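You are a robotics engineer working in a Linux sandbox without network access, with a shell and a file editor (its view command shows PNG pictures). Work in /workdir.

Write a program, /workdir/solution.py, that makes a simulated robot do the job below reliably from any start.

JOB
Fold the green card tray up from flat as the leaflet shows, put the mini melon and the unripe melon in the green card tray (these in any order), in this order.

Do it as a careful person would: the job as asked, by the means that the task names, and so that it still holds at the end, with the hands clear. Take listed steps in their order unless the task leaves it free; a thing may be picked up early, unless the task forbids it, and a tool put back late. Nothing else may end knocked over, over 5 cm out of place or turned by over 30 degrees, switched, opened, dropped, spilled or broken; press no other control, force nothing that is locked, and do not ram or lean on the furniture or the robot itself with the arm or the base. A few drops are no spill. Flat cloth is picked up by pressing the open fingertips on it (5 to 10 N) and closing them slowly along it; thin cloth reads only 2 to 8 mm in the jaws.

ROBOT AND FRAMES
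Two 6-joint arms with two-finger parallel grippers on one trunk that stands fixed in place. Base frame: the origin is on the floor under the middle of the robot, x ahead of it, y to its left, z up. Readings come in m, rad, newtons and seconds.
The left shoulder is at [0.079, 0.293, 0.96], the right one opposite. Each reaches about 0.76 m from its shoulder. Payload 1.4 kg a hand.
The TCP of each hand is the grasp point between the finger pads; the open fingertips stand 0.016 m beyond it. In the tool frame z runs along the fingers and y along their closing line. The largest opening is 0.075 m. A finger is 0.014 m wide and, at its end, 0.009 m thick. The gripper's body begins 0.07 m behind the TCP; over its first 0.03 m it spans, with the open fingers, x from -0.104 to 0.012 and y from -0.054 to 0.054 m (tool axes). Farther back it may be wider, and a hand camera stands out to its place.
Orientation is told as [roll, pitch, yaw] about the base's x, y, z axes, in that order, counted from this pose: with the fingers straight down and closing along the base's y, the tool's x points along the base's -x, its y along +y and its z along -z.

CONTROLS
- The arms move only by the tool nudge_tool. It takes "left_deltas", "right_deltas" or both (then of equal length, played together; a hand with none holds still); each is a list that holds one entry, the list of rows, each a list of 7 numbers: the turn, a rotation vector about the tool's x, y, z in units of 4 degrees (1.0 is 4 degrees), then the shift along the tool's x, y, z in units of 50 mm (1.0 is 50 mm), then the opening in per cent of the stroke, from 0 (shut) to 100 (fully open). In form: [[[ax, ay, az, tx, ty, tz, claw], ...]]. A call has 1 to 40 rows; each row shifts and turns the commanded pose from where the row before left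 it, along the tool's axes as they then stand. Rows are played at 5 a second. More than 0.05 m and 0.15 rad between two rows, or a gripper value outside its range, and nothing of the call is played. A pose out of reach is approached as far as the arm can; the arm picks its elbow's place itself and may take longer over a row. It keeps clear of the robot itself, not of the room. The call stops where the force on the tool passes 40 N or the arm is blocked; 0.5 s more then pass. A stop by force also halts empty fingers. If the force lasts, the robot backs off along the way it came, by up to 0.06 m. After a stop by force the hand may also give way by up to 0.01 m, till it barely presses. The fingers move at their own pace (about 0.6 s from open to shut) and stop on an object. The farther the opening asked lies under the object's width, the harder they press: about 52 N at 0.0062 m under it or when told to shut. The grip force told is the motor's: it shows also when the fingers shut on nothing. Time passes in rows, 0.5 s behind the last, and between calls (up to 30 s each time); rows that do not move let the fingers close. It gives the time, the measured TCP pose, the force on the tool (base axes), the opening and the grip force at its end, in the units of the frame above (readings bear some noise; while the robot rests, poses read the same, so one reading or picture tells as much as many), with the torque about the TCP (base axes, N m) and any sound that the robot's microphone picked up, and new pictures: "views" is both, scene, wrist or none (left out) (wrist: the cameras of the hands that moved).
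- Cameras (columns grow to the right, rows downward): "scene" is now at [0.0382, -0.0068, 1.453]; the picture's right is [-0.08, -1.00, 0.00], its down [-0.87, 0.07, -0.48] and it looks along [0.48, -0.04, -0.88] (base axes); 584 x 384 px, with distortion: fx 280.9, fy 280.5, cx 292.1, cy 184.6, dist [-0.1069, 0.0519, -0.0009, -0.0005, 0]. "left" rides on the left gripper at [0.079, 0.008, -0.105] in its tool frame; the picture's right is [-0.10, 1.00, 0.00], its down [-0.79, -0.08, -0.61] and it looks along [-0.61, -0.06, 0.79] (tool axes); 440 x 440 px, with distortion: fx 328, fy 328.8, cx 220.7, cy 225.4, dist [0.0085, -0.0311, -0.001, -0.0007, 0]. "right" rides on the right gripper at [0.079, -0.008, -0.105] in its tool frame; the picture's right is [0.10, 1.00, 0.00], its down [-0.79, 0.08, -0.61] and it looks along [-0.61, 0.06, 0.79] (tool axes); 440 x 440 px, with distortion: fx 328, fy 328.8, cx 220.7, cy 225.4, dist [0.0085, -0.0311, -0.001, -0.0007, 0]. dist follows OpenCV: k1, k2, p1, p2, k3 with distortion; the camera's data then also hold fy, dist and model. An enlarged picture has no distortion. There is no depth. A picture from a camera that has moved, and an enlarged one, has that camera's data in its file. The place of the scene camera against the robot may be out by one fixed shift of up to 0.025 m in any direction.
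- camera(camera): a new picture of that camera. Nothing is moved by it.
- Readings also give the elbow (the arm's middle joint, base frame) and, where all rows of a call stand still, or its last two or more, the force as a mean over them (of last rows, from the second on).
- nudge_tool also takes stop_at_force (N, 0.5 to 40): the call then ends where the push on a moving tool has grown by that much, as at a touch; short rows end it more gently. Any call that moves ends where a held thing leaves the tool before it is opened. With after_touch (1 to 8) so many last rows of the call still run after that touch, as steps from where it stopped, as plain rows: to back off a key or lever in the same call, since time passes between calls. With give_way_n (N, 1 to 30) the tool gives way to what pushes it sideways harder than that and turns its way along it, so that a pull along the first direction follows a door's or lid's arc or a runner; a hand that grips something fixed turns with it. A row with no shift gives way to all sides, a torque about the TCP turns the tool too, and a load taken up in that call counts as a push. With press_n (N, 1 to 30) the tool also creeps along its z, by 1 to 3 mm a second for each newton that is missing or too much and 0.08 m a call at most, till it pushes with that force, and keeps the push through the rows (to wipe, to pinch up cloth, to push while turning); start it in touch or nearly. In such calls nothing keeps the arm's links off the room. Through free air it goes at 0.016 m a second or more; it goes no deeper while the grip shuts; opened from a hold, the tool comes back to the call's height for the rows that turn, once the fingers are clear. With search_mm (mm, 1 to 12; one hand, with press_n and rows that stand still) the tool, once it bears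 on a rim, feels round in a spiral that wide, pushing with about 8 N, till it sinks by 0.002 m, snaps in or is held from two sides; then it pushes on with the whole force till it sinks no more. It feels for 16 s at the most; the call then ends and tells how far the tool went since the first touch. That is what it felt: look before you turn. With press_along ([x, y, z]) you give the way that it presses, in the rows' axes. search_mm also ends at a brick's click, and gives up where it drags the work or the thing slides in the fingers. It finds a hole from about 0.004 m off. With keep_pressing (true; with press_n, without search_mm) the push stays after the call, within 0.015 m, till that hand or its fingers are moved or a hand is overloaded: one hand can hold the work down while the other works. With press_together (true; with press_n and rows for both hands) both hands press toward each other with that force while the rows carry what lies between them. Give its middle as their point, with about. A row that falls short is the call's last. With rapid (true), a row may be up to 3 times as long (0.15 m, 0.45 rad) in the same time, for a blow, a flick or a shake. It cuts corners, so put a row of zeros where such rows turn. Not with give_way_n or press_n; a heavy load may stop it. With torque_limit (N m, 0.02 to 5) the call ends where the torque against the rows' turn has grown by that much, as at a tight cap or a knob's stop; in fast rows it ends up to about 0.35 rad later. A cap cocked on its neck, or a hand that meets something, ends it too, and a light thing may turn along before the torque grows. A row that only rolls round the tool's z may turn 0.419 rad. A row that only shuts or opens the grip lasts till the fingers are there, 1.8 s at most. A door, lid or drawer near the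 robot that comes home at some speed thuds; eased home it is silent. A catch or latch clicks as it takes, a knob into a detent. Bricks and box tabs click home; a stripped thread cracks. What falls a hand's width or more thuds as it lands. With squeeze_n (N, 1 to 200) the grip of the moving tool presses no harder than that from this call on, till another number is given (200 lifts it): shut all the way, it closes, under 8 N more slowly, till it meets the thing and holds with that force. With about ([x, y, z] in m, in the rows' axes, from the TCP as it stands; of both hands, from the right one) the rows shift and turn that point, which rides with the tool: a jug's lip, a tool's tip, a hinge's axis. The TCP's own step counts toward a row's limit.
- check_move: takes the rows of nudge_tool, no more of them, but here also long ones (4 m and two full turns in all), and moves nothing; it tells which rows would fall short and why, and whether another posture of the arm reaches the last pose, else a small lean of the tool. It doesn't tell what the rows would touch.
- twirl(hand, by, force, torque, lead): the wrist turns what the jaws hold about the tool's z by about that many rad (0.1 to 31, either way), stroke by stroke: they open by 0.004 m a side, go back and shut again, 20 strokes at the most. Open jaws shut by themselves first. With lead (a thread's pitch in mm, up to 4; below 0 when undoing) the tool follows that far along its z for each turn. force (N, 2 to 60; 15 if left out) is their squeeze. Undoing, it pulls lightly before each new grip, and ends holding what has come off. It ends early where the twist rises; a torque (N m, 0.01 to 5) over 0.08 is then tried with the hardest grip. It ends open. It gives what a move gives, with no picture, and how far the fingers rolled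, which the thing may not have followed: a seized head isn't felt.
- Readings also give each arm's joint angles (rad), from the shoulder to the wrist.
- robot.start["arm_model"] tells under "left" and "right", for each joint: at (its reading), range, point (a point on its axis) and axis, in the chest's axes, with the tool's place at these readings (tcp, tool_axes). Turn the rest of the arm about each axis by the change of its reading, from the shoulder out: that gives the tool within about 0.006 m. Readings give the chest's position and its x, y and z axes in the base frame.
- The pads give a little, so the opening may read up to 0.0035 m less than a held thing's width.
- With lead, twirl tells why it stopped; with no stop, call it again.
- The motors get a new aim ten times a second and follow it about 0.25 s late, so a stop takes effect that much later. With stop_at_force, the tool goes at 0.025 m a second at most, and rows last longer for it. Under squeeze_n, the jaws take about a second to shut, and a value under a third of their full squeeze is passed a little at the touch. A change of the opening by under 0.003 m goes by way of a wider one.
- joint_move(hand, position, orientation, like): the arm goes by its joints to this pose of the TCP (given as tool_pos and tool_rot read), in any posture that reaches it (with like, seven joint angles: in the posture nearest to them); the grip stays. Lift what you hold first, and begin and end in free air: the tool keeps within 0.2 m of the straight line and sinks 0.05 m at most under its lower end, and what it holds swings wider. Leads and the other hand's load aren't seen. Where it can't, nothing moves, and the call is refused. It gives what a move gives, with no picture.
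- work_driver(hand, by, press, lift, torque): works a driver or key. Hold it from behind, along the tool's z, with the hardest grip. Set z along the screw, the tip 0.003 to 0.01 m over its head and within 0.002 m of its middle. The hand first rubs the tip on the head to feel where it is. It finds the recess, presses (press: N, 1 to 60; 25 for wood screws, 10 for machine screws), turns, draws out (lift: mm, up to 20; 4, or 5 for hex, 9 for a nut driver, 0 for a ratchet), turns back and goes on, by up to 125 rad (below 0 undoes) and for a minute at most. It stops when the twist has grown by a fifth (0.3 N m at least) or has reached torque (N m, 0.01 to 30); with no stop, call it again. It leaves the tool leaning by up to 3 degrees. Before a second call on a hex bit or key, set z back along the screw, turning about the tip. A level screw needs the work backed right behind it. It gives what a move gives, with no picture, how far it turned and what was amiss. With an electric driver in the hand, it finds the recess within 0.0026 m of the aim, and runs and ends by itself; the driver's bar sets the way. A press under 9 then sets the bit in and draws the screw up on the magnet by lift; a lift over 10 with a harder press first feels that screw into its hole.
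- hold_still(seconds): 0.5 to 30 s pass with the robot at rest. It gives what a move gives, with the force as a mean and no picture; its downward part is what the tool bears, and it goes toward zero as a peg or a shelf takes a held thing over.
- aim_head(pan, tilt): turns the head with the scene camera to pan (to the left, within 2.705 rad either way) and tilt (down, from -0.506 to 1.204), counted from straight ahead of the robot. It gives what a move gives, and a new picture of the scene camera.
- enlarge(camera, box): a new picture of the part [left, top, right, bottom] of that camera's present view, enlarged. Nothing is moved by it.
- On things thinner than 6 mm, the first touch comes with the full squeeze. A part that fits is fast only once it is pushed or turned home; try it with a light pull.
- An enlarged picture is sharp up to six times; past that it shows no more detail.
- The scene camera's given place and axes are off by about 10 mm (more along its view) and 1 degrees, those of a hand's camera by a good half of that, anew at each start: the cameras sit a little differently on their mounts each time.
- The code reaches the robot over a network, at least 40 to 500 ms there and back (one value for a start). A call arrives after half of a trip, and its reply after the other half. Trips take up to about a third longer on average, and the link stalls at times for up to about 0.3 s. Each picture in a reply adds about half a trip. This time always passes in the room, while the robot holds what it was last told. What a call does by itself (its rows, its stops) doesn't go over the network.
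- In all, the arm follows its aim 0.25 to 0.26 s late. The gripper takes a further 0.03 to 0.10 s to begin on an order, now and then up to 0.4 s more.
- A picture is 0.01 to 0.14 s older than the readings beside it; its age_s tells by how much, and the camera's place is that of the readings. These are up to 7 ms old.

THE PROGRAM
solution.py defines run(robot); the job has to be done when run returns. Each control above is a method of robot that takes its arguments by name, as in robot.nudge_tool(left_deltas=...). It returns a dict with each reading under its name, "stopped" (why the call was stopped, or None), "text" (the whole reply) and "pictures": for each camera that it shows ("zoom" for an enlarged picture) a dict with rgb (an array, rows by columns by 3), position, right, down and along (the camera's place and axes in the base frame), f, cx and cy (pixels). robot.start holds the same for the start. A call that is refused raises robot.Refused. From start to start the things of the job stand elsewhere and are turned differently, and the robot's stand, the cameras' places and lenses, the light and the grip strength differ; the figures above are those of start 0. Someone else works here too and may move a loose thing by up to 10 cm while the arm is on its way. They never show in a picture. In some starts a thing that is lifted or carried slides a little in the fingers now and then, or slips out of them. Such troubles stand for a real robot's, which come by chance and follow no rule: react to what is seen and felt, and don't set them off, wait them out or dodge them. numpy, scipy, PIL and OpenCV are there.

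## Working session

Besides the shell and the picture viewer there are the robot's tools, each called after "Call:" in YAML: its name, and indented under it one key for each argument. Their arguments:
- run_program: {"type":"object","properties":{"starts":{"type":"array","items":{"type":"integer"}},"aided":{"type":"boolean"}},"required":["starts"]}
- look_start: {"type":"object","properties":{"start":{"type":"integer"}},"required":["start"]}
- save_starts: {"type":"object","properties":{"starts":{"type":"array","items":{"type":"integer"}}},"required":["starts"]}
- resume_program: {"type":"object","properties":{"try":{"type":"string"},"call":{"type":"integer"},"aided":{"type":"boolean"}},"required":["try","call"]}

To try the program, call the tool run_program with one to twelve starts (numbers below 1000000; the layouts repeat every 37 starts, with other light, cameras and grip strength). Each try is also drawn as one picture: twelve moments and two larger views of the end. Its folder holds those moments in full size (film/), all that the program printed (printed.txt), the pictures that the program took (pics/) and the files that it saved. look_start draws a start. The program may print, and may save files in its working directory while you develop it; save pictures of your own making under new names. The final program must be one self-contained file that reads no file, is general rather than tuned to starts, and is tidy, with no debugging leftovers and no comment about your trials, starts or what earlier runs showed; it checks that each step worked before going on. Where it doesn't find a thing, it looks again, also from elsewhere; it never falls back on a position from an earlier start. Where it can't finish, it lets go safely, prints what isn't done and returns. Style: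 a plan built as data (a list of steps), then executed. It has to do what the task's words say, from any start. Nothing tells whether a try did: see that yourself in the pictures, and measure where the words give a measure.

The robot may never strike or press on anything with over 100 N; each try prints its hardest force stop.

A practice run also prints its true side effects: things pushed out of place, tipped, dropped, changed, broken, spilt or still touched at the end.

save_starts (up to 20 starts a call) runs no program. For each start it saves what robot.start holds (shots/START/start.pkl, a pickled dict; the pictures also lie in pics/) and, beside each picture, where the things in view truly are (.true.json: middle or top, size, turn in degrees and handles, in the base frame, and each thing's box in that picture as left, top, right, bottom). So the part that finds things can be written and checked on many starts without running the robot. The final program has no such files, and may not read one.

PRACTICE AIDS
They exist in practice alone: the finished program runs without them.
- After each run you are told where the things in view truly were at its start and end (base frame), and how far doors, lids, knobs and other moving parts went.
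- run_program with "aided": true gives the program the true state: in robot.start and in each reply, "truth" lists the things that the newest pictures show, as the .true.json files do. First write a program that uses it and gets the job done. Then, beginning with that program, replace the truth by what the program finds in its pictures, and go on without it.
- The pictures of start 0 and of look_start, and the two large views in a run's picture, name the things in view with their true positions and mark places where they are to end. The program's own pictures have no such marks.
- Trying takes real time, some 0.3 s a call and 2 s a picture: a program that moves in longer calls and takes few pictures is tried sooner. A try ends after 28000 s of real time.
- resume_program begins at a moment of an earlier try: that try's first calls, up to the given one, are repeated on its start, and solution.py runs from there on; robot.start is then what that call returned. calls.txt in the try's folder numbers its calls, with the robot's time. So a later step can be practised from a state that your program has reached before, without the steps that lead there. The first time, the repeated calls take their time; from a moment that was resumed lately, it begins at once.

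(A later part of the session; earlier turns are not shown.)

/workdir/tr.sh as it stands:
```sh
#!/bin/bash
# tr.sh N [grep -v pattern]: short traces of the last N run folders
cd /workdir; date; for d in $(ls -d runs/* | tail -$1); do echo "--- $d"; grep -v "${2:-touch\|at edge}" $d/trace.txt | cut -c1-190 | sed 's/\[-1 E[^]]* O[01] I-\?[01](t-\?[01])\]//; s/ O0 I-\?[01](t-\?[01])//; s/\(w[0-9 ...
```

```bash
cd /workdir && ./tr.sh 2
```

```text
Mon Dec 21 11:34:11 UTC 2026
--- runs/044_start58
#1 0s look (0.410,0.066,-60) W0,0 
== lift_edge (('wall', 1),)
   hold r [-44 -28 7] F[-3 -6 28] w0
   posture l at [-25 132 0] z(-0.00,0.10) x-180
   lifted l [-23 115 38] F[ 5 10 -2] w0 W0,40 
#17 29s look (0.410,0.066,-60) W0,15 
== lift_edge (('wall', -1),)
   hold l [-1 24 -1] F[ 1 1 28] w0
   posture r at [  -0 -132 0] z(-0.13,-0.10) x179
   lifted r [   2 -110 50] F[ 1 -8 2] w0 W50,15 
#33 63s look (0.410,0.066,-60) W21,15 
== fold_wall (-1,)
   hold l [-47 22 2] F[-3 4 28] w0
   posture r at [  -0 -129 9] z(-0.37,0.07) x-178
   pushed r [ -2 -30 32] F[ 4 -4 17] w0 W144,15  [+1 E-20,0]
#45 98s look (0.410,0.066,-60) W87,15  [+1 E-14,0]
== fold_wall (1,)
   hold r [ 81 -26 -1] F[ 8 -7 29] w0
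   posture l at [  0 131 3] z(0.37,-0.07) x-146
   pushed l [-1 30 30] F[-1 3 19] w0 W87,143  [+1 E-14,-15]
#59 133s look (0.401,0.066,-56) W87,86  [+1 E-14,-12]
== drag
   carried l [  22 -103 44] F[2 2 3] w2 W90,86  [+1 E-14,-12]
#69 150s look (0.406,0.011,-76) W87,86  [+1 E-14,-12]
== turn_ear (1, -1)
   hold l [-41 -0 2] F[-1 -1 29] w0
   posture r at [168 -84 33] z(-0.17,0.17) x-178
   pushed r [ 93 -58 45] F[ 2 3 -1] w24 W88,86  [+1 E145,-12]
#79 179s look (0.406,0.011,-76) W84,86  [+1 E86,-12]
== turn_ear (1, 1)
   hold l [-79 -2 6] F[-10 -4 28] w0
   posture r at [169 83 33] z(0.00,0.17) x180
   pushed r [99 73 52] F[ 5 -2 1] w26 W84,109  [+1 E86,7 O-1 I2(t1)]
#92 217s look (0.400,0.005,-80) W84,86  [+1 E86,4 O0 I2(t1)]
== turn_ear (1, 1)
   posture r at [170 69 34] z(-0.17,0.00) x180
   pushed r [96 58 49] F[ 2 -4 0] w23 W84,91  [+1 E86,143 O0 I2(t1)]
#99 238s look (0.400,0.004,-80) W84,83  [+1 E86,85 O0 I2(t1)]
== nudge -1
   posture r at [100 -78 50] z(-0.20,-0.00) x180
   pushed r [102 -71 52] F[ 1 -6 0] w0 W92,83  [+1 E86,85]
#105 247s look (0.402,0.003,-79) W88,83  [+1 E86,85]
== nudge 1
   posture r at [65 79 49] z(-0.20,0.00) x180
   pushed r [66 76 48] F[ 2 9 -2] w0 W88,92  [+1 E86,85]
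#111 257s look (0.403,0.003,-79) W88,86  [+1 E86,85]
== lift_edge (('outer', 1),)
   posture r at [253 -0 0] z(0.10,-0.00) x-90
   lifted r [229 2 79] F[ 3 1 -1] w0 W88,86  [+1 E86,85 O26 I24(t12)]
#120 271s look (0.403,0.002,-79) W88,86  [+1 E86,85 O6 I-1(t-1)]
== raise_flap (1,)
   posture r at [254 -0 0] z(-0.08,0.00) x-90
   pushed r [105 -8 97] F[ 2 -0 3] w0 W87,86  [+1 E88,87 O71 I70(t57)]
#130 293s look (0.404,0.001,-79) W87,86  [+1 E86,85 O38 I33(t32)]
== roll_flap (1,)
   posture r at [197 -0 86] z(0.00,0.00) x-90
   pushed r [115 -0 38] F[-2 4 16] w15 W86,86  [+1 E90,90 O89 I164(t91)]
   pinched r [115 -0 38] F[-0 3 13] w16 W86,86  [+1 E90,90 O89 I164(t91)]
   pinched r [115 -0 38] F[-0 1 13] w16 W86,86  [+1 E90,90 O89 I164(t91)]
#139 308s look (0.404,0.001,-79) W86,86  [+1 E86,85 O50 I89(t51)]
FAILED ('inner', 1)
--- runs/044_start95
#1 0s look (0.410,0.066,-60) W0,0 
== lift_edge (('wall', 1),)
   hold r [-43 -26 6] F[-3 -6 28] w0
   posture l at [-25 132 0] z(-0.00,0.10) x-180
   lifted l [-22 118 36] F[ 4 10 -2] w0 W0,38 
#16 31s look (0.410,0.066,-60) W0,14 
== lift_edge (('wall', -1),)
   hold l [-1 22 -0] F[ 1 2 27] w0
   posture r at [  -0 -132 0] z(-0.13,-0.10) x179
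   lifted r [   2 -110 49] F[  1 -13 3] w0 W50,14 
#32 66s look (0.410,0.066,-60) W21,14 
== fold_wall (-1,)
   hold l [-46 22 2] F[-2 5 27] w0
   posture r at [  -0 -129 9] z(-0.37,0.07) x-178
   pushed r [ -2 -30 32] F[ 4 -2 17] w0 W144,14  [+1 E-20,0]
#44 102s look (0.410,0.066,-60) W87,14  [+1 E-13,0]
== fold_wall (1,)
   hold r [ 81 -26 -1] F[ 8 -7 30] w0
   posture l at [  0 131 1] z(0.37,-0.07) x-146
   pushed l [-0 31 30] F[-1 3 18] w0 W87,142  [+1 E-13,-15]
#59 140s look (0.402,0.067,-56) W87,86  [+1 E-13,-11]
== drag
   carried l [  22 -105 43] F[4 1 4] w2 W90,86  [+1 E-13,-11]
#69 159s look (0.405,0.011,-76) W87,86  [+1 E-13,-11]
== turn_ear (1, -1)
   hold l [-43 -1 2] F[-1 -1 28] w0
   posture r at [168 -83 33] z(-0.17,0.17) x-178
   pushed r [ 83 -62 47] F[0 4 0] w0 W75,86  [+1 E168,-11]
#79 188s look (0.405,0.011,-76) W75,86  [+1 E100,-11]
== turn_ear (1, 1)
   hold l [-40 -2 6] F[-9 -4 29] w0
   posture r at [169 83 33] z(-0.17,0.00) x180
   pushed r [85 62 53] F[ 2 -7 2] w0 W75,73  [+1 E100,158]
#92 225s look (0.405,0.010,-76) W75,73  [+1 E100,94]
== nudge -1
   posture r at [100 -87 48] z(-0.37,-0.00) x180
   pushed r [101 -76 53] F[ 1 -7 2] w0 W92,73  [+1 E100,94]
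#98 235s look (0.406,0.009,-76) W87,73  [+1 E100,94]
== nudge 1
   posture r at [100 89 48] z(0.00,0.17) x180
   pushed r [100 79 49] F[ 0 3 -1] w0 W87,92  [+1 E100,94]
#104 245s look (0.406,0.009,-76) W87,86  [+1 E100,94]
== lift_edge (('outer', 1),)
   posture r at [253 0 0] z(0.10,0.00) x-90
   lifted r [229 0 78] F[ 3 -3 -1] w0 W87,86  [+1 E100,94 O25 I25(t13)]
   STOP stopped in row 3 (left hand): the force on the tool passed its limit at 40 N (the readings are from after the stop); the
FAILED the right hand was stopped: stopped in row 3 (left hand): the force on the tool passed its limit at 40 N (the readings are from after the stop); the commanded pose is now the measured
```

```bash
cd /workdir && cat src/a_arm.py src/b_tray.py src/c_rig.py
```

```text
"""Folds a roll-end card tray up from its flat blank and puts two melons into it."""
from dataclasses import dataclass, field, replace
from itertools import product

import cv2
import numpy as np
from scipy.spatial.transform import Rotation

# ------------------------------------------------------------------ geometry
# Vectors lie along an array's last axis, so most functions here take one item or many.

UP = np.array([0.0, 0.0, 1.0])
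TOOL_DOWN = np.diag([-1.0, 1.0, -1.0])
TABLE = 0.740


class StepFailed(Exception):
    """A step could not be carried out."""


def each(values):
    """Numbers, made ready to scale as many vectors."""
    return np.asarray(values)[..., None]


def dot(a, b):
    return (a * b).sum(-1)


def length(v):
    return np.linalg.norm(v, axis=-1)


def unit(v):
    return v / each(length(v))


def turn(vector):
    """Rotation matrix of a rotation vector."""
    return cv2.Rodrigues(np.asarray(vector, float))[0]


def turn_vector(matrix):
    return Rotation.from_matrix(matrix).as_rotvec()


def heading(angle):
    return np.stack([np.cos(angle), np.sin(angle), np.zeros_like(angle)], -1)


def axes(z, x):
    """Tool axes with the fingers along z and the camera's side as near to x as can be."""
    z = unit(z)
    x = unit(x - z * each(dot(x, z)))
    return np.stack([x, np.cross(z, x), z], -1)


# ------------------------------------------------------------------ the arms

ARMS = ("left", "right")
OTHER = {"left": "right", "right": "left"}
MIRROR = {"left": -1, "right": 1}
ARM_BASE = {"left": np.array([0.06, 0.3, 0.96]), "right": np.array([0.06, -0.3, 0.96])}
SHOULDER, UPPER_ARM, FOREARM, WRIST, ELBOW_BEND = 0.02, 0.264, 0.2523, 0.0741, 0.24
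WRIST_TO_TCP = np.array([0.0441, 0.0, 0.1662])
JOINT_LOW = np.array([-2.583, -1.536, ELBOW_BEND + 0.1, -1.536, 0.035, -2.01])
JOINT_HIGH = np.array([3.019, 2.059, 3.054, 1.536, 3.107, 2.01])
JOINT_STIFFNESS = np.array([200.0, 200.0, 200.0, 20.0, 20.0, 20.0])
FINGERTIP = np.array([0.0, 0.0, 0.016])
FINGER_WIDTH, FINGER_THICKNESS, FULL_OPENING = 0.014, 0.009, 0.075


@dataclass
class Pose:
    """Place and axes of a hand's TCP, and the opening of its jaws."""
    p: np.ndarray
    R: np.ndarray
    opening: float = 0.0

    def shifted(self, by):
        return Pose(self.p + by, self.R, self.opening)

    def opened(self, opening):
        return Pose(self.p, self.R, opening)

    @property
    def tip(self):
        return self.p + self.R @ FINGERTIP


def joints_for(arm, pose):
    """The six joint angles that give a pose; not numbers where it is too far."""
    wrist = pose.p - pose.R @ WRIST_TO_TCP - ARM_BASE[arm]
    swing = np.arctan2(wrist[..., 1], wrist[..., 0])
    out, z = heading(swing), pose.R[..., 2]
    yaw = np.arcsin(np.clip(dot(z, heading(swing + np.pi / 2)), -1, 1))
    pitch = np.arctan2(dot(z, out), z[..., 2]) % (2 * np.pi)
    ahead = dot(wrist, out) - SHOULDER - WRIST * np.sin(pitch)
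    above = wrist[..., 2] - WRIST * np.cos(pitch)
    cosine = (ahead ** 2 + above ** 2 - UPPER_ARM ** 2 - FOREARM ** 2) / (2 * UPPER_ARM * FOREARM)
    elbow = np.arccos(np.where(np.abs(cosine) <= 1, cosine, np.nan))
    shoulder = np.arctan2(ahead, above) - np.arctan2(FOREARM * np.sin(elbow), UPPER_ARM + FOREARM * cosine)
    unrolled = out * each(np.cos(pitch)) - UP * each(np.sin(pitch))
    roll = np.arctan2(-dot(unrolled, pose.R[..., 1]), dot(unrolled, pose.R[..., 0]))
    m = MIRROR[arm]
    return np.stack([m * swing, shoulder, elbow + ELBOW_BEND, pitch - shoulder - elbow - ELBOW_BEND,
                     np.pi / 2 - m * yaw, m * roll], -1)


def joint_room(q):
    """How far the nearest joint is from the end of its range."""
    return np.nan_to_num(np.minimum(q - JOINT_LOW, JOINT_HIGH - q).min(-1), nan=-1.0)


def chain(arm, q, opening=0.0):
    """The pose at these joint angles, with a point on each joint's axis and the axes."""
    m, q = MIRROR[arm], np.moveaxis(q, -1, 0)
    out, side = heading(m * q[0]), heading(m * q[0] + np.pi / 2)

    def link(angle):
        return out * each(np.sin(angle)) + UP * each(np.cos(angle))

    pitch, yaw, roll = q[1] + q[2] + q[3], each(m * (np.pi / 2 - q[4])), each(m * q[5])
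    shoulder = ARM_BASE[arm] + SHOULDER * out
    elbow = shoulder + UPPER_ARM * link(q[1])
    wrist = elbow + FOREARM * link(q[1] + q[2] - ELBOW_BEND)
    centre = wrist + WRIST * link(pitch)
    unrolled, z = link(pitch + np.pi / 2), link(pitch) * np.cos(yaw) + side * np.sin(yaw)
    R = axes(z, unrolled * np.cos(roll) + np.cross(z, unrolled) * np.sin(roll))
    return (Pose(centre + R @ WRIST_TO_TCP, R, opening),
            np.stack([shoulder - SHOULDER * out, shoulder, elbow, wrist, centre, centre]),
            np.stack([m * np.cross(out, side), side, side, side, m * unrolled, m * z]))


def pushing_joints(arm, pose, force):
    """The aim under which the soft joints hold this pose and push with the fingertips."""
    q = joints_for(arm, pose)
    _, points, directions = chain(arm, q)
    return q + np.moveaxis(dot(directions, np.cross(pose.tip - points, force)), 0, -1) / JOINT_STIFFNESS


def pushing(arm, pose, force):
    q = pushing_joints(arm, pose, force)
    return pose if np.isnan(q).any() else chain(arm, q, pose.opening)[0]


def raised(arm, q, height):
    """Joint angles on the way up till the fingertips are this high: straight up, else by the shoulder alone."""
    way, pose = [q], chain(arm, q)[0]
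    while pose.tip[2] < height and len(way) < 12:
        q = joints_for(arm, pose.shifted(UP * 0.025))
        way.append(q if joint_room(q) > 0.05 else way[-1] - [0, 0.05, 0, 0, 0, 0])
        pose = chain(arm, way[-1])[0]
    return way


def joint_way(corners):
    """Joint angles in small steps along straight lines between the corners."""
    way = [corners[0]]
    for a, b in zip(corners, corners[1:]):
        count = int(np.ceil(np.abs((b - a) / [0.08, 0.08, 0.1, 0.12, 0.12, 0.13]).max()))
        way += [a + (b - a) * (k + 1) / count for k in range(count)]
    return np.array(way)


def ball_row(start, end, radius, count):
    centres = np.linspace(start, end, count, axis=-2)
    return np.concatenate([centres, np.full_like(centres[..., :1], radius)], -1)


FINGER_BALLS = np.vstack([ball_row((0, 0.0045, 0.010), (0, 0.0045, -0.012), 0.007, 3),
                          ball_row((-0.008, 0.0085, -0.025), (-0.008, 0.0135, -0.06), 0.014, 3),
                          ball_row((-0.02, 0.0075, -0.018), (-0.09, 0.0135, -0.06), 0.012, 5)])
HAND_BALLS = np.vstack([FINGER_BALLS, FINGER_BALLS * [1, -1, 1, 1],
                        *(ball_row((-0.089, y, -0.085), (-0.003, y, -0.085), 0.017, 5) for y in (-0.039, 0, 0.039)),
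                        ball_row((0.02, 0, -0.1), (0.06, 0, -0.105), 0.008, 4), [[0.083, 0, -0.11, 0.02]],
                        ball_row((-0.044, 0, -0.11), (-0.044, 0, -0.166), 0.036, 3)])
FINGERS_END, HAND_END = 2 * len(FINGER_BALLS), len(HAND_BALLS)
BALL_SIDES = np.sign(HAND_BALLS[:, 1]) * (np.arange(HAND_END) < FINGERS_END)


def arm_balls(arm, q, opening):
    """Balls (x, y, z, radius) that fill the arm: first the fingers, then the hand's body and the links."""
    pose, (_, shoulder, elbow, wrist, centre, _), directions = chain(arm, q)
    local = HAND_BALLS[:, :3] + each(each(opening) * BALL_SIDES) * [0, 0.5, 0]
    hand = pose.p[..., None, :] + local @ np.swapaxes(pose.R, -1, -2)
    along = unit(wrist - elbow)
    knee = elbow + 0.06 * (along * np.sin(ELBOW_BEND) + np.cross(along, directions[1]) * np.cos(ELBOW_BEND))
    return np.concatenate([np.concatenate([hand, np.ones_like(hand[..., :1]) * HAND_BALLS[:, 3:]], -1),
                           ball_row(centre, centre - 0.045 * MIRROR[arm] * directions[4], 0.036, 2),
                           ball_row(centre, wrist, 0.04, 3), ball_row(wrist, knee, 0.036, 8),
                           ball_row(knee, elbow, 0.045, 2), ball_row(elbow, shoulder, 0.04, 7)], -2)


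def gap_between(a, b):
    """The least gap between two sets of balls."""
    a, b = a.reshape(-1, 4), b.reshape(-1, 4)
    square = each(dot(a[:, :3], a[:, :3])) + dot(b[:, :3], b[:, :3]) - 2 * a[:, :3] @ b[:, :3].T
    return (np.sqrt(np.maximum(square, 0)) - a[:, 3:] - b[:, 3]).min()


def touching(point, R, lead, thickness):
    """The pose in which a fingertip this thick reaches down to a point's height and, along lead, just up to it."""
    below, ahead = (each(np.abs(way @ R[..., :2]) @ [FINGER_WIDTH / 2, thickness / 2]) for way in (UP, lead))
    return Pose(point - R @ FINGERTIP + UP * below - lead * ahead, R, np.zeros(R.shape[:-2]))


# ------------------------------------------------------------------ the tray
# Tray axes: u along its length, v across, h up. A side is -1 or +1 along u (an end) or v (a long wall).

CARD = 0.003
SIDES = (-1, 1)
HALF_LENGTH, HALF_WIDTH, EAR_HINGE = 0.1233, 0.069, 0.120
WALL, OUTER, STRIP, INNER = 0.0634, 0.063, 0.0068, 0.0595
EAR_OUTLINE = np.array([(0, 0.0025), (0.062, 0.0025), (0.062, 0.050), (0.038, 0.062), (0, 0.062)])
KEPT_SHARE = 0.6  # of the angle to which a crease is held for a while
CREASES = ([("wall", s) for s in SIDES] + [("ear", e, s) for e in SIDES for s in SIDES]
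           + [(name, e) for name in ("outer", "inner") for e in SIDES])


def rectangle(depth, half_width):
    return np.array([(0, -half_width), (depth, -half_width), (depth, half_width), (0, half_width)])


@dataclass
class Tray:
    """Place of the tray and the angle of each crease; "inner" is the sum of an end wall's two top creases."""
    x: float
    y: float
    yaw: float
    angles: dict = field(default_factory=lambda: dict.fromkeys(CREASES, 0.0))

    def way(self, u, v, h=0.0):
        c, s = np.cos(self.yaw), np.sin(self.yaw)
        return np.array([c * u - s * v, s * u + c * v, h])

    def at(self, u, v, h=0.0):
        return self.way(u, v, h) + [self.x, self.y, TABLE]

    def local(self, point):
        d = point - self.at(0, 0)
        return np.array([d @ self.way(1, 0), d @ self.way(0, 1), d[2]])

    def folded(self, changes):
        return Tray(self.x, self.y, self.yaw, {**self.angles, **changes})

    def toward(self, goal, share):
        here = np.array([self.x, self.y, self.yaw])
        return Tray(*here + share * (np.array([goal.x, goal.y, goal.yaw]) - here), self.angles)

    def panels(self):
        """For each panel: a point on its hinge, the way away from the hinge, the way along it, and its outline."""
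        found = {"floor": (self.at(-HALF_LENGTH, 0, CARD / 2), self.way(1, 0), self.way(0, 1),
                           rectangle(2 * HALF_LENGTH, HALF_WIDTH))}
        for s in SIDES:
            angle = self.angles["wall", s]
            rising, inward = self.way(0, s * np.cos(angle), np.sin(angle)), self.way(0, -s * np.sin(angle), np.cos(angle))
            hinge = self.at(0, s * HALF_WIDTH, CARD / 2)
            found["wall", s] = hinge, rising, self.way(1, 0), rectangle(WALL, EAR_HINGE)
            for e in SIDES:
                angle = self.angles["ear", e, s]
                found["ear", e, s] = (hinge + self.way(e * EAR_HINGE, 0),
                                      self.way(e, 0) * np.cos(angle) + inward * np.sin(angle), rising, EAR_OUTLINE)
        for e in SIDES:
            hinge, angle = self.at(e * HALF_LENGTH, 0, CARD / 2), self.angles["outer", e]
            for name, depth, half in (("outer", OUTER, 0.0705), ("strip", STRIP, 0.0645), ("inner", INNER, 0.0645)):
                rising = self.way(e * np.cos(angle), 0, np.sin(angle))
                found[name, e] = hinge, rising, self.way(0, 1), rectangle(depth, half)
                hinge, angle = hinge + depth * rising, angle + self.angles["inner", e] / 2
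        return found

    def room_for(self, balls, ignoring=()):
        """Each ball's gap to the nearest panel that is not ignored."""
        gaps = []
        for name, (hinge, rising, along, outline) in self.panels().items():
            if name not in ignoring:
                local = (balls[..., :3] - hinge) @ np.column_stack([rising, along, np.cross(rising, along)])
                gaps.append(length(local - np.clip(local, [*outline.min(0), 0], [*outline.max(0), 0])))
        return np.min(gaps, 0) - balls[..., 3] - CARD / 2


# ------------------------------------------------------------------ the robot

ROW_SHIFT, ROW_TURN, ROWS_A_CALL = 0.045, 0.135, 40


def numbers(values):
    return [float(value) for value in values]


class Rig:
    """The robot, its newest readings, and the pose that each hand was last told."""

    def __init__(self, robot):
        self.robot, self.reply, self.heard = robot, robot.start, ""
        self.told = {arm: self.pose(arm) for arm in ARMS}
        self.unsure = set(ARMS)

    def pose(self, arm):
        R = Rotation.from_euler("xyz", self.reply[arm + "_tool_rot"]).as_matrix() @ TOOL_DOWN
        return Pose(np.array(self.reply[arm + "_tool_pos"]), R, self.reply[arm + "_gripper_width"])

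    def joints(self, arm):
        return np.delete(self.reply[arm + "_joint angles"], 2)

    def balls(self, arm):
        return arm_balls(arm, self.joints(arm), self.pose(arm).opening)

    def call(self, control, **arguments):
        self.reply = {**self.reply, "stopped": None, **getattr(self.robot, control)(**arguments)}
        self.heard += self.reply["text"]
        return self.reply

    def play(self, arm, goals, step=ROW_SHIFT, **options):
        """Takes a hand through the poses in straight lines, and tells whether it was stopped."""
        poses = [self.told[arm]]
        for goal in goals:
            start = poses[-1]
            shift, spin = goal.p - start.p, turn_vector(start.R.T @ goal.R)
            count = int(np.ceil(max(np.linalg.norm(shift) / step, np.linalg.norm(spin) / ROW_TURN, 1)))
            poses += [Pose(start.p + t * shift, start.R @ turn(t * spin), start.opening + t * (goal.opening - start.opening))
                      for t in np.arange(1, count + 1) / count]
        rows = [numbers([*turn_vector(a.R.T @ b.R) / np.radians(4), *a.R.T @ (b.p - a.p) / 0.05,
                         np.clip(100 * b.opening / FULL_OPENING, 0, 100)]) for a, b in zip(poses, poses[1:])]
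        for first in range(0, len(rows), ROWS_A_CALL):
            if self.call("nudge_tool", **{arm + "_deltas": [rows[first:first + ROWS_A_CALL]]}, **options)["stopped"]:
                self.told[arm] = self.pose(arm).opened(poses[min(first + ROWS_A_CALL, len(rows))].opening)
                self.unsure.add(arm)
                return True
        self.told[arm] = poses[-1]
        return False

    def move(self, arm, goals, step=ROW_SHIFT, **options):
        """The same, for a way on which nothing should stop the hand."""
        if self.play(arm, goals, step, **options):
            raise StepFailed(f"the {arm} hand was stopped: {self.reply['stopped']}")

    def astray(self, arm):
        """Whether a hand in free air is off its aim, as after rows that the robot left out."""
        pose, told = self.pose(arm), self.told[arm]
        return length(pose.p - told.p) > 0.008 or length(turn_vector(pose.R.T @ told.R)) > 0.05

    def resettle(self, arm):
        """After a stop or a press the robot's own aim for the hand is not known; this sets it anew, in free air."""
        if arm in self.unsure or self.astray(arm):
            pose = self.pose(arm).opened(self.told[arm].opening)
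            self.call("joint_move", hand=arm, position=numbers(pose.p), like=self.reply[arm + "_joint angles"],
                      orientation=numbers(Rotation.from_matrix(pose.R @ TOOL_DOWN).as_euler("xyz")))
            self.told[arm] = pose
            self.unsure.discard(arm)

    def touch_down(self, arm, pose):
        """Lowers a hand toward a pose and on, till it no longer follows; gives the height of the touch, if any.

        The force reading is too rough for a light touch, the position reading is not.
        """
        self.move(arm, [pose.shifted(UP * 0.004)], step=0.01)
        for depth in (0.004, 0.009, 0.014):
            told, height = self.told[arm].p[2], self.pose(arm).p[2]
            self.move(arm, [pose.shifted(-UP * depth)], step=0.005)
            if height - self.pose(arm).p[2] < 0.6 * (told - self.told[arm].p[2]):
                return self.pose(arm).p[2] + 0.25 * (self.pose(arm).p[2] - self.told[arm].p[2] - 0.0015)
        return None

    def bear_down(self, arm, force):
        """A hand that touches presses straight down, and keeps on pressing till it is moved."""
        self.play(arm, [self.told[arm]] * 8, press_n=force, keep_pressing=True, press_along=numbers(-self.told[arm].R[2]))
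        self.told[arm] = self.pose(arm).opened(self.told[arm].opening)
        self.unsure.add(arm)

    def wait(self, seconds):
        self.call("hold_still", seconds=seconds)
```

```bash
cd /workdir && cat src/d_plan.py
```

```text
# ------------------------------------------------------------------ strokes, and postures for them

DEPTH = 0.015  # how far a fingertip reaches past the edge of the card that it pushes
ARM_GAP = 0.04  # by the balls; any nearer and the robot holds its arms apart
SHOULDER_PLATE = np.array([[-0.2, -0.45, 0.84], [0.165, 0.45, 0.895]])
LEADING_ROLLS = [(90, 0), (120, 0.1), (150, 0.1), (180, 0), (210, 0.1), (240, 0.1), (270, 0)]


@dataclass
class Waypoint:
    """Where the shut fingertips meet the card, the way they lead, and their push on it."""
    point: np.ndarray
    lead: np.ndarray = field(default_factory=lambda: np.zeros(3))
    force: np.ndarray = field(default_factory=lambda: np.zeros(3))

    def pose(self, R):
        return touching(self.point, R, self.lead, 2 * FINGER_THICKNESS)


@dataclass
class Pinch(Waypoint):
    """The same for one finger, while the other stands so far outward, to back a wall from outside."""
    outward: np.ndarray = None
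    span: float = 0.0
    level: bool = False

    def pose(self, R):
        finger = touching(self.point, R, self.lead, FINGER_THICKNESS)
        across = R[..., 1] * each(np.sign(R[..., 1] @ self.outward))
        pad = finger.tip + across * FINGER_THICKNESS / 2
        corner = FINGER_WIDTH / 2 * np.abs(R[..., 0] @ self.outward) + DEPTH * np.maximum(R[..., 2] @ self.outward, 0)
        opening = np.clip((self.span + corner - (pad - self.point) @ self.outward) / (across @ self.outward), 0, FULL_OPENING)
        apart = across * each(FINGER_THICKNESS + opening)
        return Pose(finger.p + apart / 2 - UP * each(np.maximum(apart[..., 2] - 0.003, 0)) * self.level, R, opening)


@dataclass
class Grip(Waypoint):
    """The fingertips on both sides of a thing, which has turned by spin since the stroke began."""
    spin: float = 0.0
    opening: float = 0.0

    def pose(self, R):
        R = turn(UP * self.spin) @ R
        return Pose(self.point - R @ FINGERTIP, R, np.full(R.shape[:-2], self.opening))


@dataclass
class Stroke:
    """One push on a panel, and the ways to set the hand for it, each a list of (choice, cost).

    Shifts move the whole path; leans tilt the top of the hand outward and sideways; rolls turn its camera
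    side from outward, in degrees. The hand keeps clear of the trays, but for the panels that it touches.
    """
    path: list
    outward: np.ndarray
    shifts: list
    back_leans: list
    side_leans: list
    rolls: list
    trays: list
    touches: tuple = ()
    margin: float = 0.002

    def options(self):
        choices = list(product(self.shifts, self.back_leans, self.side_leans, self.rolls))
        shift, back, side, roll = (np.array([choice[k][0] for choice in choices]) for k in range(4))
        along, roll = np.cross(UP, self.outward), each(np.radians(roll))
        return (axes(-UP - each(back) * self.outward - each(side) * along, self.outward * np.cos(roll) + along * np.sin(roll)),
                shift, np.array([sum(cost for _, cost in choice) for choice in choices], float))


@dataclass
class Posture:
    """A stroke's path with the tool's axes chosen."""
    R: np.ndarray
    path: list

    def pose(self, index):
        return self.path[index].pose(self.R)


def both_ways(*choices):
    return sorted({(s * value, cost) for value, cost in choices for s in SIDES})


def along_hinge(outward, *choices):
    return [(np.cross(UP, outward) * place, cost) for place, cost in both_ways(*choices)]


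def hold_down(tray, spots, toward, trays):
    """The holding hand presses on the floor, best pointing a little toward the other hand's push."""
    return Stroke([Waypoint(tray.at(0, 0, CARD))], -toward, [(tray.way(u, v), 0) for u, v in spots],
                  [(0.22, 0), (0.1, 0.5), (-0.05, 1.2)], both_ways((0, 0), (0.15, 0.3)),
                  [(roll, 0) for roll in range(0, 360, 30)], trays, margin=0.016)


def floor_drag(tray, goal):
    """The fingertips on the floor slide the flat tray; the soft wrist trails by some way, and cannot turn it."""
    way = goal.at(0, 0) - tray.at(0, 0)
    path = [Waypoint(tray.at(0, 0, CARD) + t * (way + 0.02 * unit(way))) for t in np.linspace(0, 1, 5)]
    leans = both_ways((0, 0), (0.14, 0.2), (0.27, 0.6))
    return Stroke(path, unit(way), [(tray.way(u, 0), abs(u) * 4) for u in (-0.08, -0.04, 0, 0.04, 0.08)], leans, leans,
                  [(roll, 0) for roll in range(0, 360, 45)], [])


def wall_carry(tray, goal, side):
    """The jaws on a standing wall slide and turn the tray; they lean inward, which leaves the crease as it is."""
    path = [Grip(tray.toward(goal, t).at(0, side * HALF_WIDTH, WALL - 0.022), spin=t * (goal.yaw - tray.yaw), opening=0.04)
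            for t in np.linspace(0, 1, 9)]
    return Stroke(path, tray.way(0, side), [(np.zeros(3), 0)], [(-0.08, 0), (-0.16, 0.4)], both_ways((0, 0), (0.2, 0.1), (0.4, 0.4)),
                  [(90, 0), (270, 0)], [])


def edge_lift(tray, crease):
    """The first lift of a flat panel. The fingertips press level on its cut edge, about as hard as would
    buckle it, so that little friction is needed to carry the edge up."""
    kind, side = crease
    if kind == "wall":
        outward, hinge, reach, presses, top = tray.way(0, side), tray.at(0, side * HALF_WIDTH), WALL, [12, 12.5, 12, 9], 50
        shifts, touches = along_hinge(outward, (0, 0), (0.025, 0), (0.05, 0), (0.08, 0)), (crease,)
    else:
        outward, hinge, reach, presses, top = tray.way(side, 0), tray.at(side * HALF_LENGTH, 0), OUTER + STRIP + INNER, [9, 5, 4, 4], 40
        shifts, touches = along_hinge(outward, (0, 0)), (("inner", side), ("outer", side))
    path = [Waypoint(hinge + reach * outward * np.cos(a) + UP * (reach * np.sin(a) - np.interp(a, [0.3, 1.0], [0, 0.008])), -outward,
                     UP * np.interp(a, [0, 0.15], [0, 1.5]) - outward * np.interp(a, [0, 0.35, 0.6, 1.0], presses))
            for a in np.radians(np.linspace(0, top, 13))]
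    return Stroke(path, outward, shifts, [(-0.1, 0), (-0.2, 0.8)], both_ways((0, 0), (0.13, 0.2), (0.26, 0.6)),
                  [(90, 0), (270, 0)], [tray], touches)


def wall_fold(tray, side):
    """A long wall is pushed up and on over, nearly onto the floor."""
    outward, hinge, first, path = tray.way(0, side), tray.at(0, side * HALF_WIDTH), tray.angles["wall", side], []
    for a in np.linspace(first, np.radians(158), 22):
        if a < np.pi / 2:
            out, height = WALL * np.cos(a) + CARD / 2 * np.sin(a), max(0.0, WALL * np.sin(a) - 0.014)
        else:
            radius = WALL - 0.0155
            out, height = radius * np.cos(a) + CARD / 2 * np.sin(a), radius * np.sin(a) + CARD / 2 * (1 - np.cos(a))
        edgewise, across = np.interp(a, [0.6, 1.2], [7, 0]), np.interp(a - first, [0, 0.3], [0, 7])
        force = UP * (across * np.cos(a) - edgewise * np.sin(a)) - outward * (edgewise * np.cos(a) + across * np.sin(a))
        path.append(Waypoint(hinge + outward * out + UP * height, -outward, force))
    return Stroke(path, outward, along_hinge(outward, (0, 0), (0.035, 0), (0.07, 0), (0.1, 0.2)),
                  [(0.08, 0), (-0.05, 0.4), (-0.18, 1.2)], both_ways((0, 0), (0.2, 0.1), (0.4, 0.5)), LEADING_ROLLS,
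                  [tray, tray.folded({("wall", side): np.pi / 2})], (("wall", side), ("ear", -1, side), ("ear", 1, side)))


EAR_PINCH = True
EAR_BIAS = 0.003


def ear_turn(tray, end, side):
    """One finger takes an ear round its hinge, nearly onto the long wall; the other keeps that wall upright.

    It begins low and far from the hinge, or the wall would tip inward and dig the ear into the flap.
    """
    crease, wall, outward, path = ("ear", end, side), ("wall", side), tray.way(0, side), []
    first = tray.angles[crease]
    for a in np.linspace(first, np.radians(152 if EAR_PINCH else 168), 22):
        backed, radius, height = (np.interp(np.degrees(a), *table) for table in
                                  [([112, 138], [0, 1]), ([20, 90], [0.05, 0.04]), ([20, 90], [0.032, 0.047])])
        backed *= EAR_PINCH
        hinge, away, rising, _ = tray.folded({crease: a, wall: tray.angles[wall] + backed * (np.pi / 2 - tray.angles[wall])}).panels()[crease]
        lead = unit(np.cross(UP, away) * -end * side)
        point = hinge + away * radius + rising * height - lead * CARD / 2
        span = (hinge + rising * WALL - point) @ outward + CARD / 2 + (1 - backed) * 0.018
        force = lead * np.interp(a - first, [0, 0.4], [0, 3]) * (1 - backed)
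        path.append(Pinch(point - outward * backed * EAR_BIAS, lead, force, outward, span, True) if EAR_PINCH else Waypoint(point, lead, force))
    rolls = [(180 + twist, abs(twist) / 40) for twist in (-30, -15, 0, 15, 30)]
    return Stroke(path, tray.way(end, 0), [(np.zeros(3), 0)], both_ways((0, 0), (0.17, 0.1), (0.34, 0.4)),
                  both_ways((0, 0), (0.17, 0.3), (0.34, 1.0)), rolls, [tray], (crease, wall))


def wall_nudge(tray, side):
    """A long wall that has sagged is pushed upright, till its ears touch the floor."""
    outward, hinge = tray.way(0, side), tray.at(0, side * HALF_WIDTH, CARD / 2)
    path = [Waypoint(hinge + (WALL - DEPTH) * UP * np.sin(a) + outward * (WALL * np.cos(a) + CARD / 2), -outward, -outward * push)
            for a, push in np.linspace((tray.angles["wall", side], 0), (np.radians(95), 3), 5)]
    return Stroke(path, outward, along_hinge(outward, (0.03, 0), (0.065, 0), (0.1, 0)), both_ways((0, 0), (0.17, 0.1), (0.34, 0.4)),
                  both_ways((0, 0), (0.2, 0.1), (0.4, 0.5)), LEADING_ROLLS, [tray], (("wall", side), ("ear", -1, side), ("ear", 1, side)))


def flap_raise(tray, end):
    """An end flap is pushed up by its free edge until the outer wall stands against the ears."""
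    outward, hinge, path = tray.way(end, 0), tray.at(end * HALF_LENGTH, 0), []
    first = np.array([tray.angles["outer", end], tray.angles["inner", end]])
    last = np.array([np.radians(92), max(first[1], np.radians(35))])
    for t in np.linspace(0, 1, 20):
        outer, inner = first + t * (last - first)
        start, rising, _, _ = tray.folded({("outer", end): outer, ("inner", end): inner}).panels()["inner", end]
        edge = start + INNER * rising
        out, height = (edge - hinge) @ outward, edge[2] - TABLE - 0.017
        if rising @ outward < 0:
            out -= 0.017 * (rising @ outward) / rising[2]
        path.append(Waypoint(hinge + outward * (out + CARD / 2) + UP * max(height, 0.0), -outward,
                             outward * -np.interp(t, [0, 0.15, 0.6], [2, 4.5, 2.5])))
    return Stroke(path, outward, [(np.zeros(3), 0)], [(0.08, 0), (-0.05, 0.4), (-0.18, 1.2)],
                  both_ways((0, 0), (0.2, 0.1), (0.4, 0.5)), LEADING_ROLLS,
                  [tray, tray.folded({("outer", end): last[0], ("inner", end): last[1]})],
                  (("outer", end), ("strip", end), ("inner", end)))


def flap_roll(tray, end):
    """With open jaws: one finger rolls the inner wall over the ears and down, the other backs the outer wall."""
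    outward, hinge, path = tray.way(end, 0), tray.at(end * HALF_LENGTH, 0), []
    first = tray.angles["outer", end], tray.angles["inner", end]
    standing = np.radians(92), max(first[1], np.radians(35))
    for outer, inner in np.vstack([np.linspace(first, standing, 8, endpoint=False), np.linspace(standing, (np.pi / 2, np.pi), 24)]):
        start, rising, _, _ = tray.folded({("outer", end): outer, ("inner", end): inner}).panels()["inner", end]
        slope = outer + inner
        face = outward * np.sin(slope) - UP * np.cos(slope)
        point = start + rising * INNER + face * CARD / 2 - (UP if slope < np.pi / 2 else rising) * 0.016
        if slope > np.pi:
            point = point - (rising + outward) * FINGER_THICKNESS
        span = (hinge - point) @ outward + CARD / 2 + np.interp(slope, np.radians([120, 192, 215]), [0.1, 0.04, 0])
        path.append(Pinch(point, -outward, -face * np.interp(slope, [sum(first), 2.0, 3.3, 3.8], [0, 3, 5, 0]), outward, span))
    return Stroke(path, outward, [(np.zeros(3), 0)], [(0, 0), (-0.1, 0.6), (0.1, 0.6)], both_ways((0, 0), (0.17, 0.1), (0.34, 0.5)),
                  [(90, 0), (270, 0)], [tray.folded({("outer", end): np.pi / 2, ("inner", end): np.pi})],
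                  (("outer", end), ("strip", end), ("inner", end), ("ear", end, -1), ("ear", end, 1)))


@dataclass
class Leaflet:
    """The leaflet, leaning back from the middle of its foot."""
    foot: np.ndarray
    back: np.ndarray

    def room_for(self, balls):
        d = balls[..., :3] - self.foot
        behind, beside, height = d @ self.back, np.abs(d @ np.cross(UP, self.back)) - 0.21, d[..., 2]
        before = np.maximum.reduce([height * 0.588 - behind * 0.809, height - 0.265, behind - 0.2, -behind])
        return np.where(np.minimum(before, beside) > 0, np.hypot(before, beside), np.maximum(before, beside)) - balls[..., 3]


def room_in_scene(balls, obstacles):
    """The least gap of an arm to the table, the robot's shoulder plate and the things that stand about."""
    body, hand = balls[..., FINGERS_END:, :], balls[..., :HAND_END + 5, :]
    plate = length(hand[..., :3] - np.clip(hand[..., :3], *SHOULDER_PLATE)) - hand[..., 3] - 0.015
    gaps = [body[..., 2] - body[..., 3] - TABLE, plate, *(thing.room_for(balls) for thing in obstacles)]
    return np.min([gap.min(-1) for gap in gaps], 0)


class Postures:
    """All the ways in which an arm can do a stroke, the cheapest first; tight spots add to the cost."""

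    def __init__(self, arm, stroke, obstacles):
        R, shift, cost = stroke.options()
        self.path = stroke.path
        self.keys = [self.path[i] for i in np.unique(np.linspace(0, len(self.path) - 1, 5).round().astype(int))]
        poses = [key.pose(R).shifted(shift) for key in self.keys]
        q = np.stack([joints_for(arm, pose) for pose in poses], 1)
        aims = np.stack([pushing_joints(arm, pose, key.force) for pose, key in zip(poses, self.keys)], 1)
        above = np.stack([joints_for(arm, poses[i].shifted(UP * 0.04 - self.keys[i].lead * 0.015)) for i in (0, -1)], 1)
        room = joint_room(np.hstack([q, aims, above])).min(1)
        openings = np.stack([pose.opening for pose in poses], 1)
        R, shift, cost, q, aims, openings, room = (values[room > 0.03] for values in (R, shift, cost, q, aims, openings, room))
        balls = arm_balls(arm, q, openings)
        clear = room_in_scene(balls, obstacles).min(1)
        card = np.ones(len(cost))
        for tray in stroke.trays:
            card = np.minimum(card, tray.room_for(balls[..., :HAND_END, :], ("floor", *stroke.touches)).min((1, 2)))
        cost += 4 * np.maximum(0.25 - room, 0) + 50 * np.maximum(0.03 - clear, 0) + 100 * np.maximum(stroke.margin - card, 0)
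        order = [i for i in np.argsort(cost) if clear[i] > 0.008 and card[i] > stroke.margin - 0.006]
        self.R, self.shift, self.cost = R[order], shift[order], cost[order]
        self.balls = arm_balls(arm, aims[order], openings[order])
        centres, radii = self.balls[..., :3], self.balls[..., 3:]
        self.terms = np.concatenate([self.balls, each(dot(centres, centres)) - radii ** 2, radii ** 0], -1).astype(np.float32)

    def __len__(self):
        return len(self.cost)

    def __getitem__(self, i):
        return Posture(self.R[i], [replace(way, point=way.point + self.shift[i]) for way in self.path])

    def nearer_than(self, gap, balls, chosen):
        """Which of the chosen postures come nearer than this to the balls; (distance^2 - radii^2) as one product."""
        centres, radii = balls[:, :3], balls[:, 3:] + gap
        terms = np.hstack([-2 * centres, -2 * radii, radii ** 0, each(dot(centres, centres)) - radii ** 2]).astype(np.float32)
        near = terms @ self.terms[chosen].reshape(-1, 6).T
        return near.min(0).reshape(-1, len(self.keys) * len(balls)).min(1) < 0

    def best_beside(self, spot, balls, gap=ARM_GAP, limit=np.inf):
        """(cost, index) of the best posture beside an arm that holds the tray at a spot; twisting it costs."""
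        twist = np.max([np.abs(np.cross(key.point + self.shift - spot, key.force)[:, 2]) for key in self.keys], 0)
        cost = self.cost + 3 * twist ** 2
        chosen = np.flatnonzero(cost < limit)
        chosen = chosen[~self.nearer_than(gap, balls, chosen)]
        cost = cost[chosen] + 0.4 * self.nearer_than(gap + 0.014, balls, chosen)
        return (cost.min(), chosen[cost.argmin()]) if len(chosen) else (np.inf, None)


def plan_hold(holding, strokes, obstacles):
    """The working arm, and the other arm's hold under which it does all the strokes best: (cost, arm, hold)."""
    best = np.inf, None, None
    for arm in ARMS:
        options = [Postures(arm, stroke, obstacles) for stroke in strokes]
        if all(options):
            holds = Postures(OTHER[arm], holding, obstacles)
            for i, cost in enumerate(holds.cost):
                cost += sum(postures.cost[0] for postures in options)
                for postures in options[::-1]:
                    if cost < best[0]:
                        cost -= postures.cost[0]
                        cost += postures.best_beside(holds.path[0].point + holds.shift[i], holds.balls[i, 0], limit=best[0] - cost)[0]
                if cost < best[0]:
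                    best = cost, arm, holds[i]
    return best


def wall_hold(tray, side, trays):
    spots = [(u, -v * side) for u in (-0.085, -0.045, 0.0, 0.045, 0.085) for v in (0.0, 0.025)]
    return hold_down(tray, spots, tray.way(0, side), trays)


def end_hold(tray, end, trays):
    return hold_down(tray, [(-end * u, 0) for u in (0, 0.04, 0.08)], tray.way(end, 0), trays)
```

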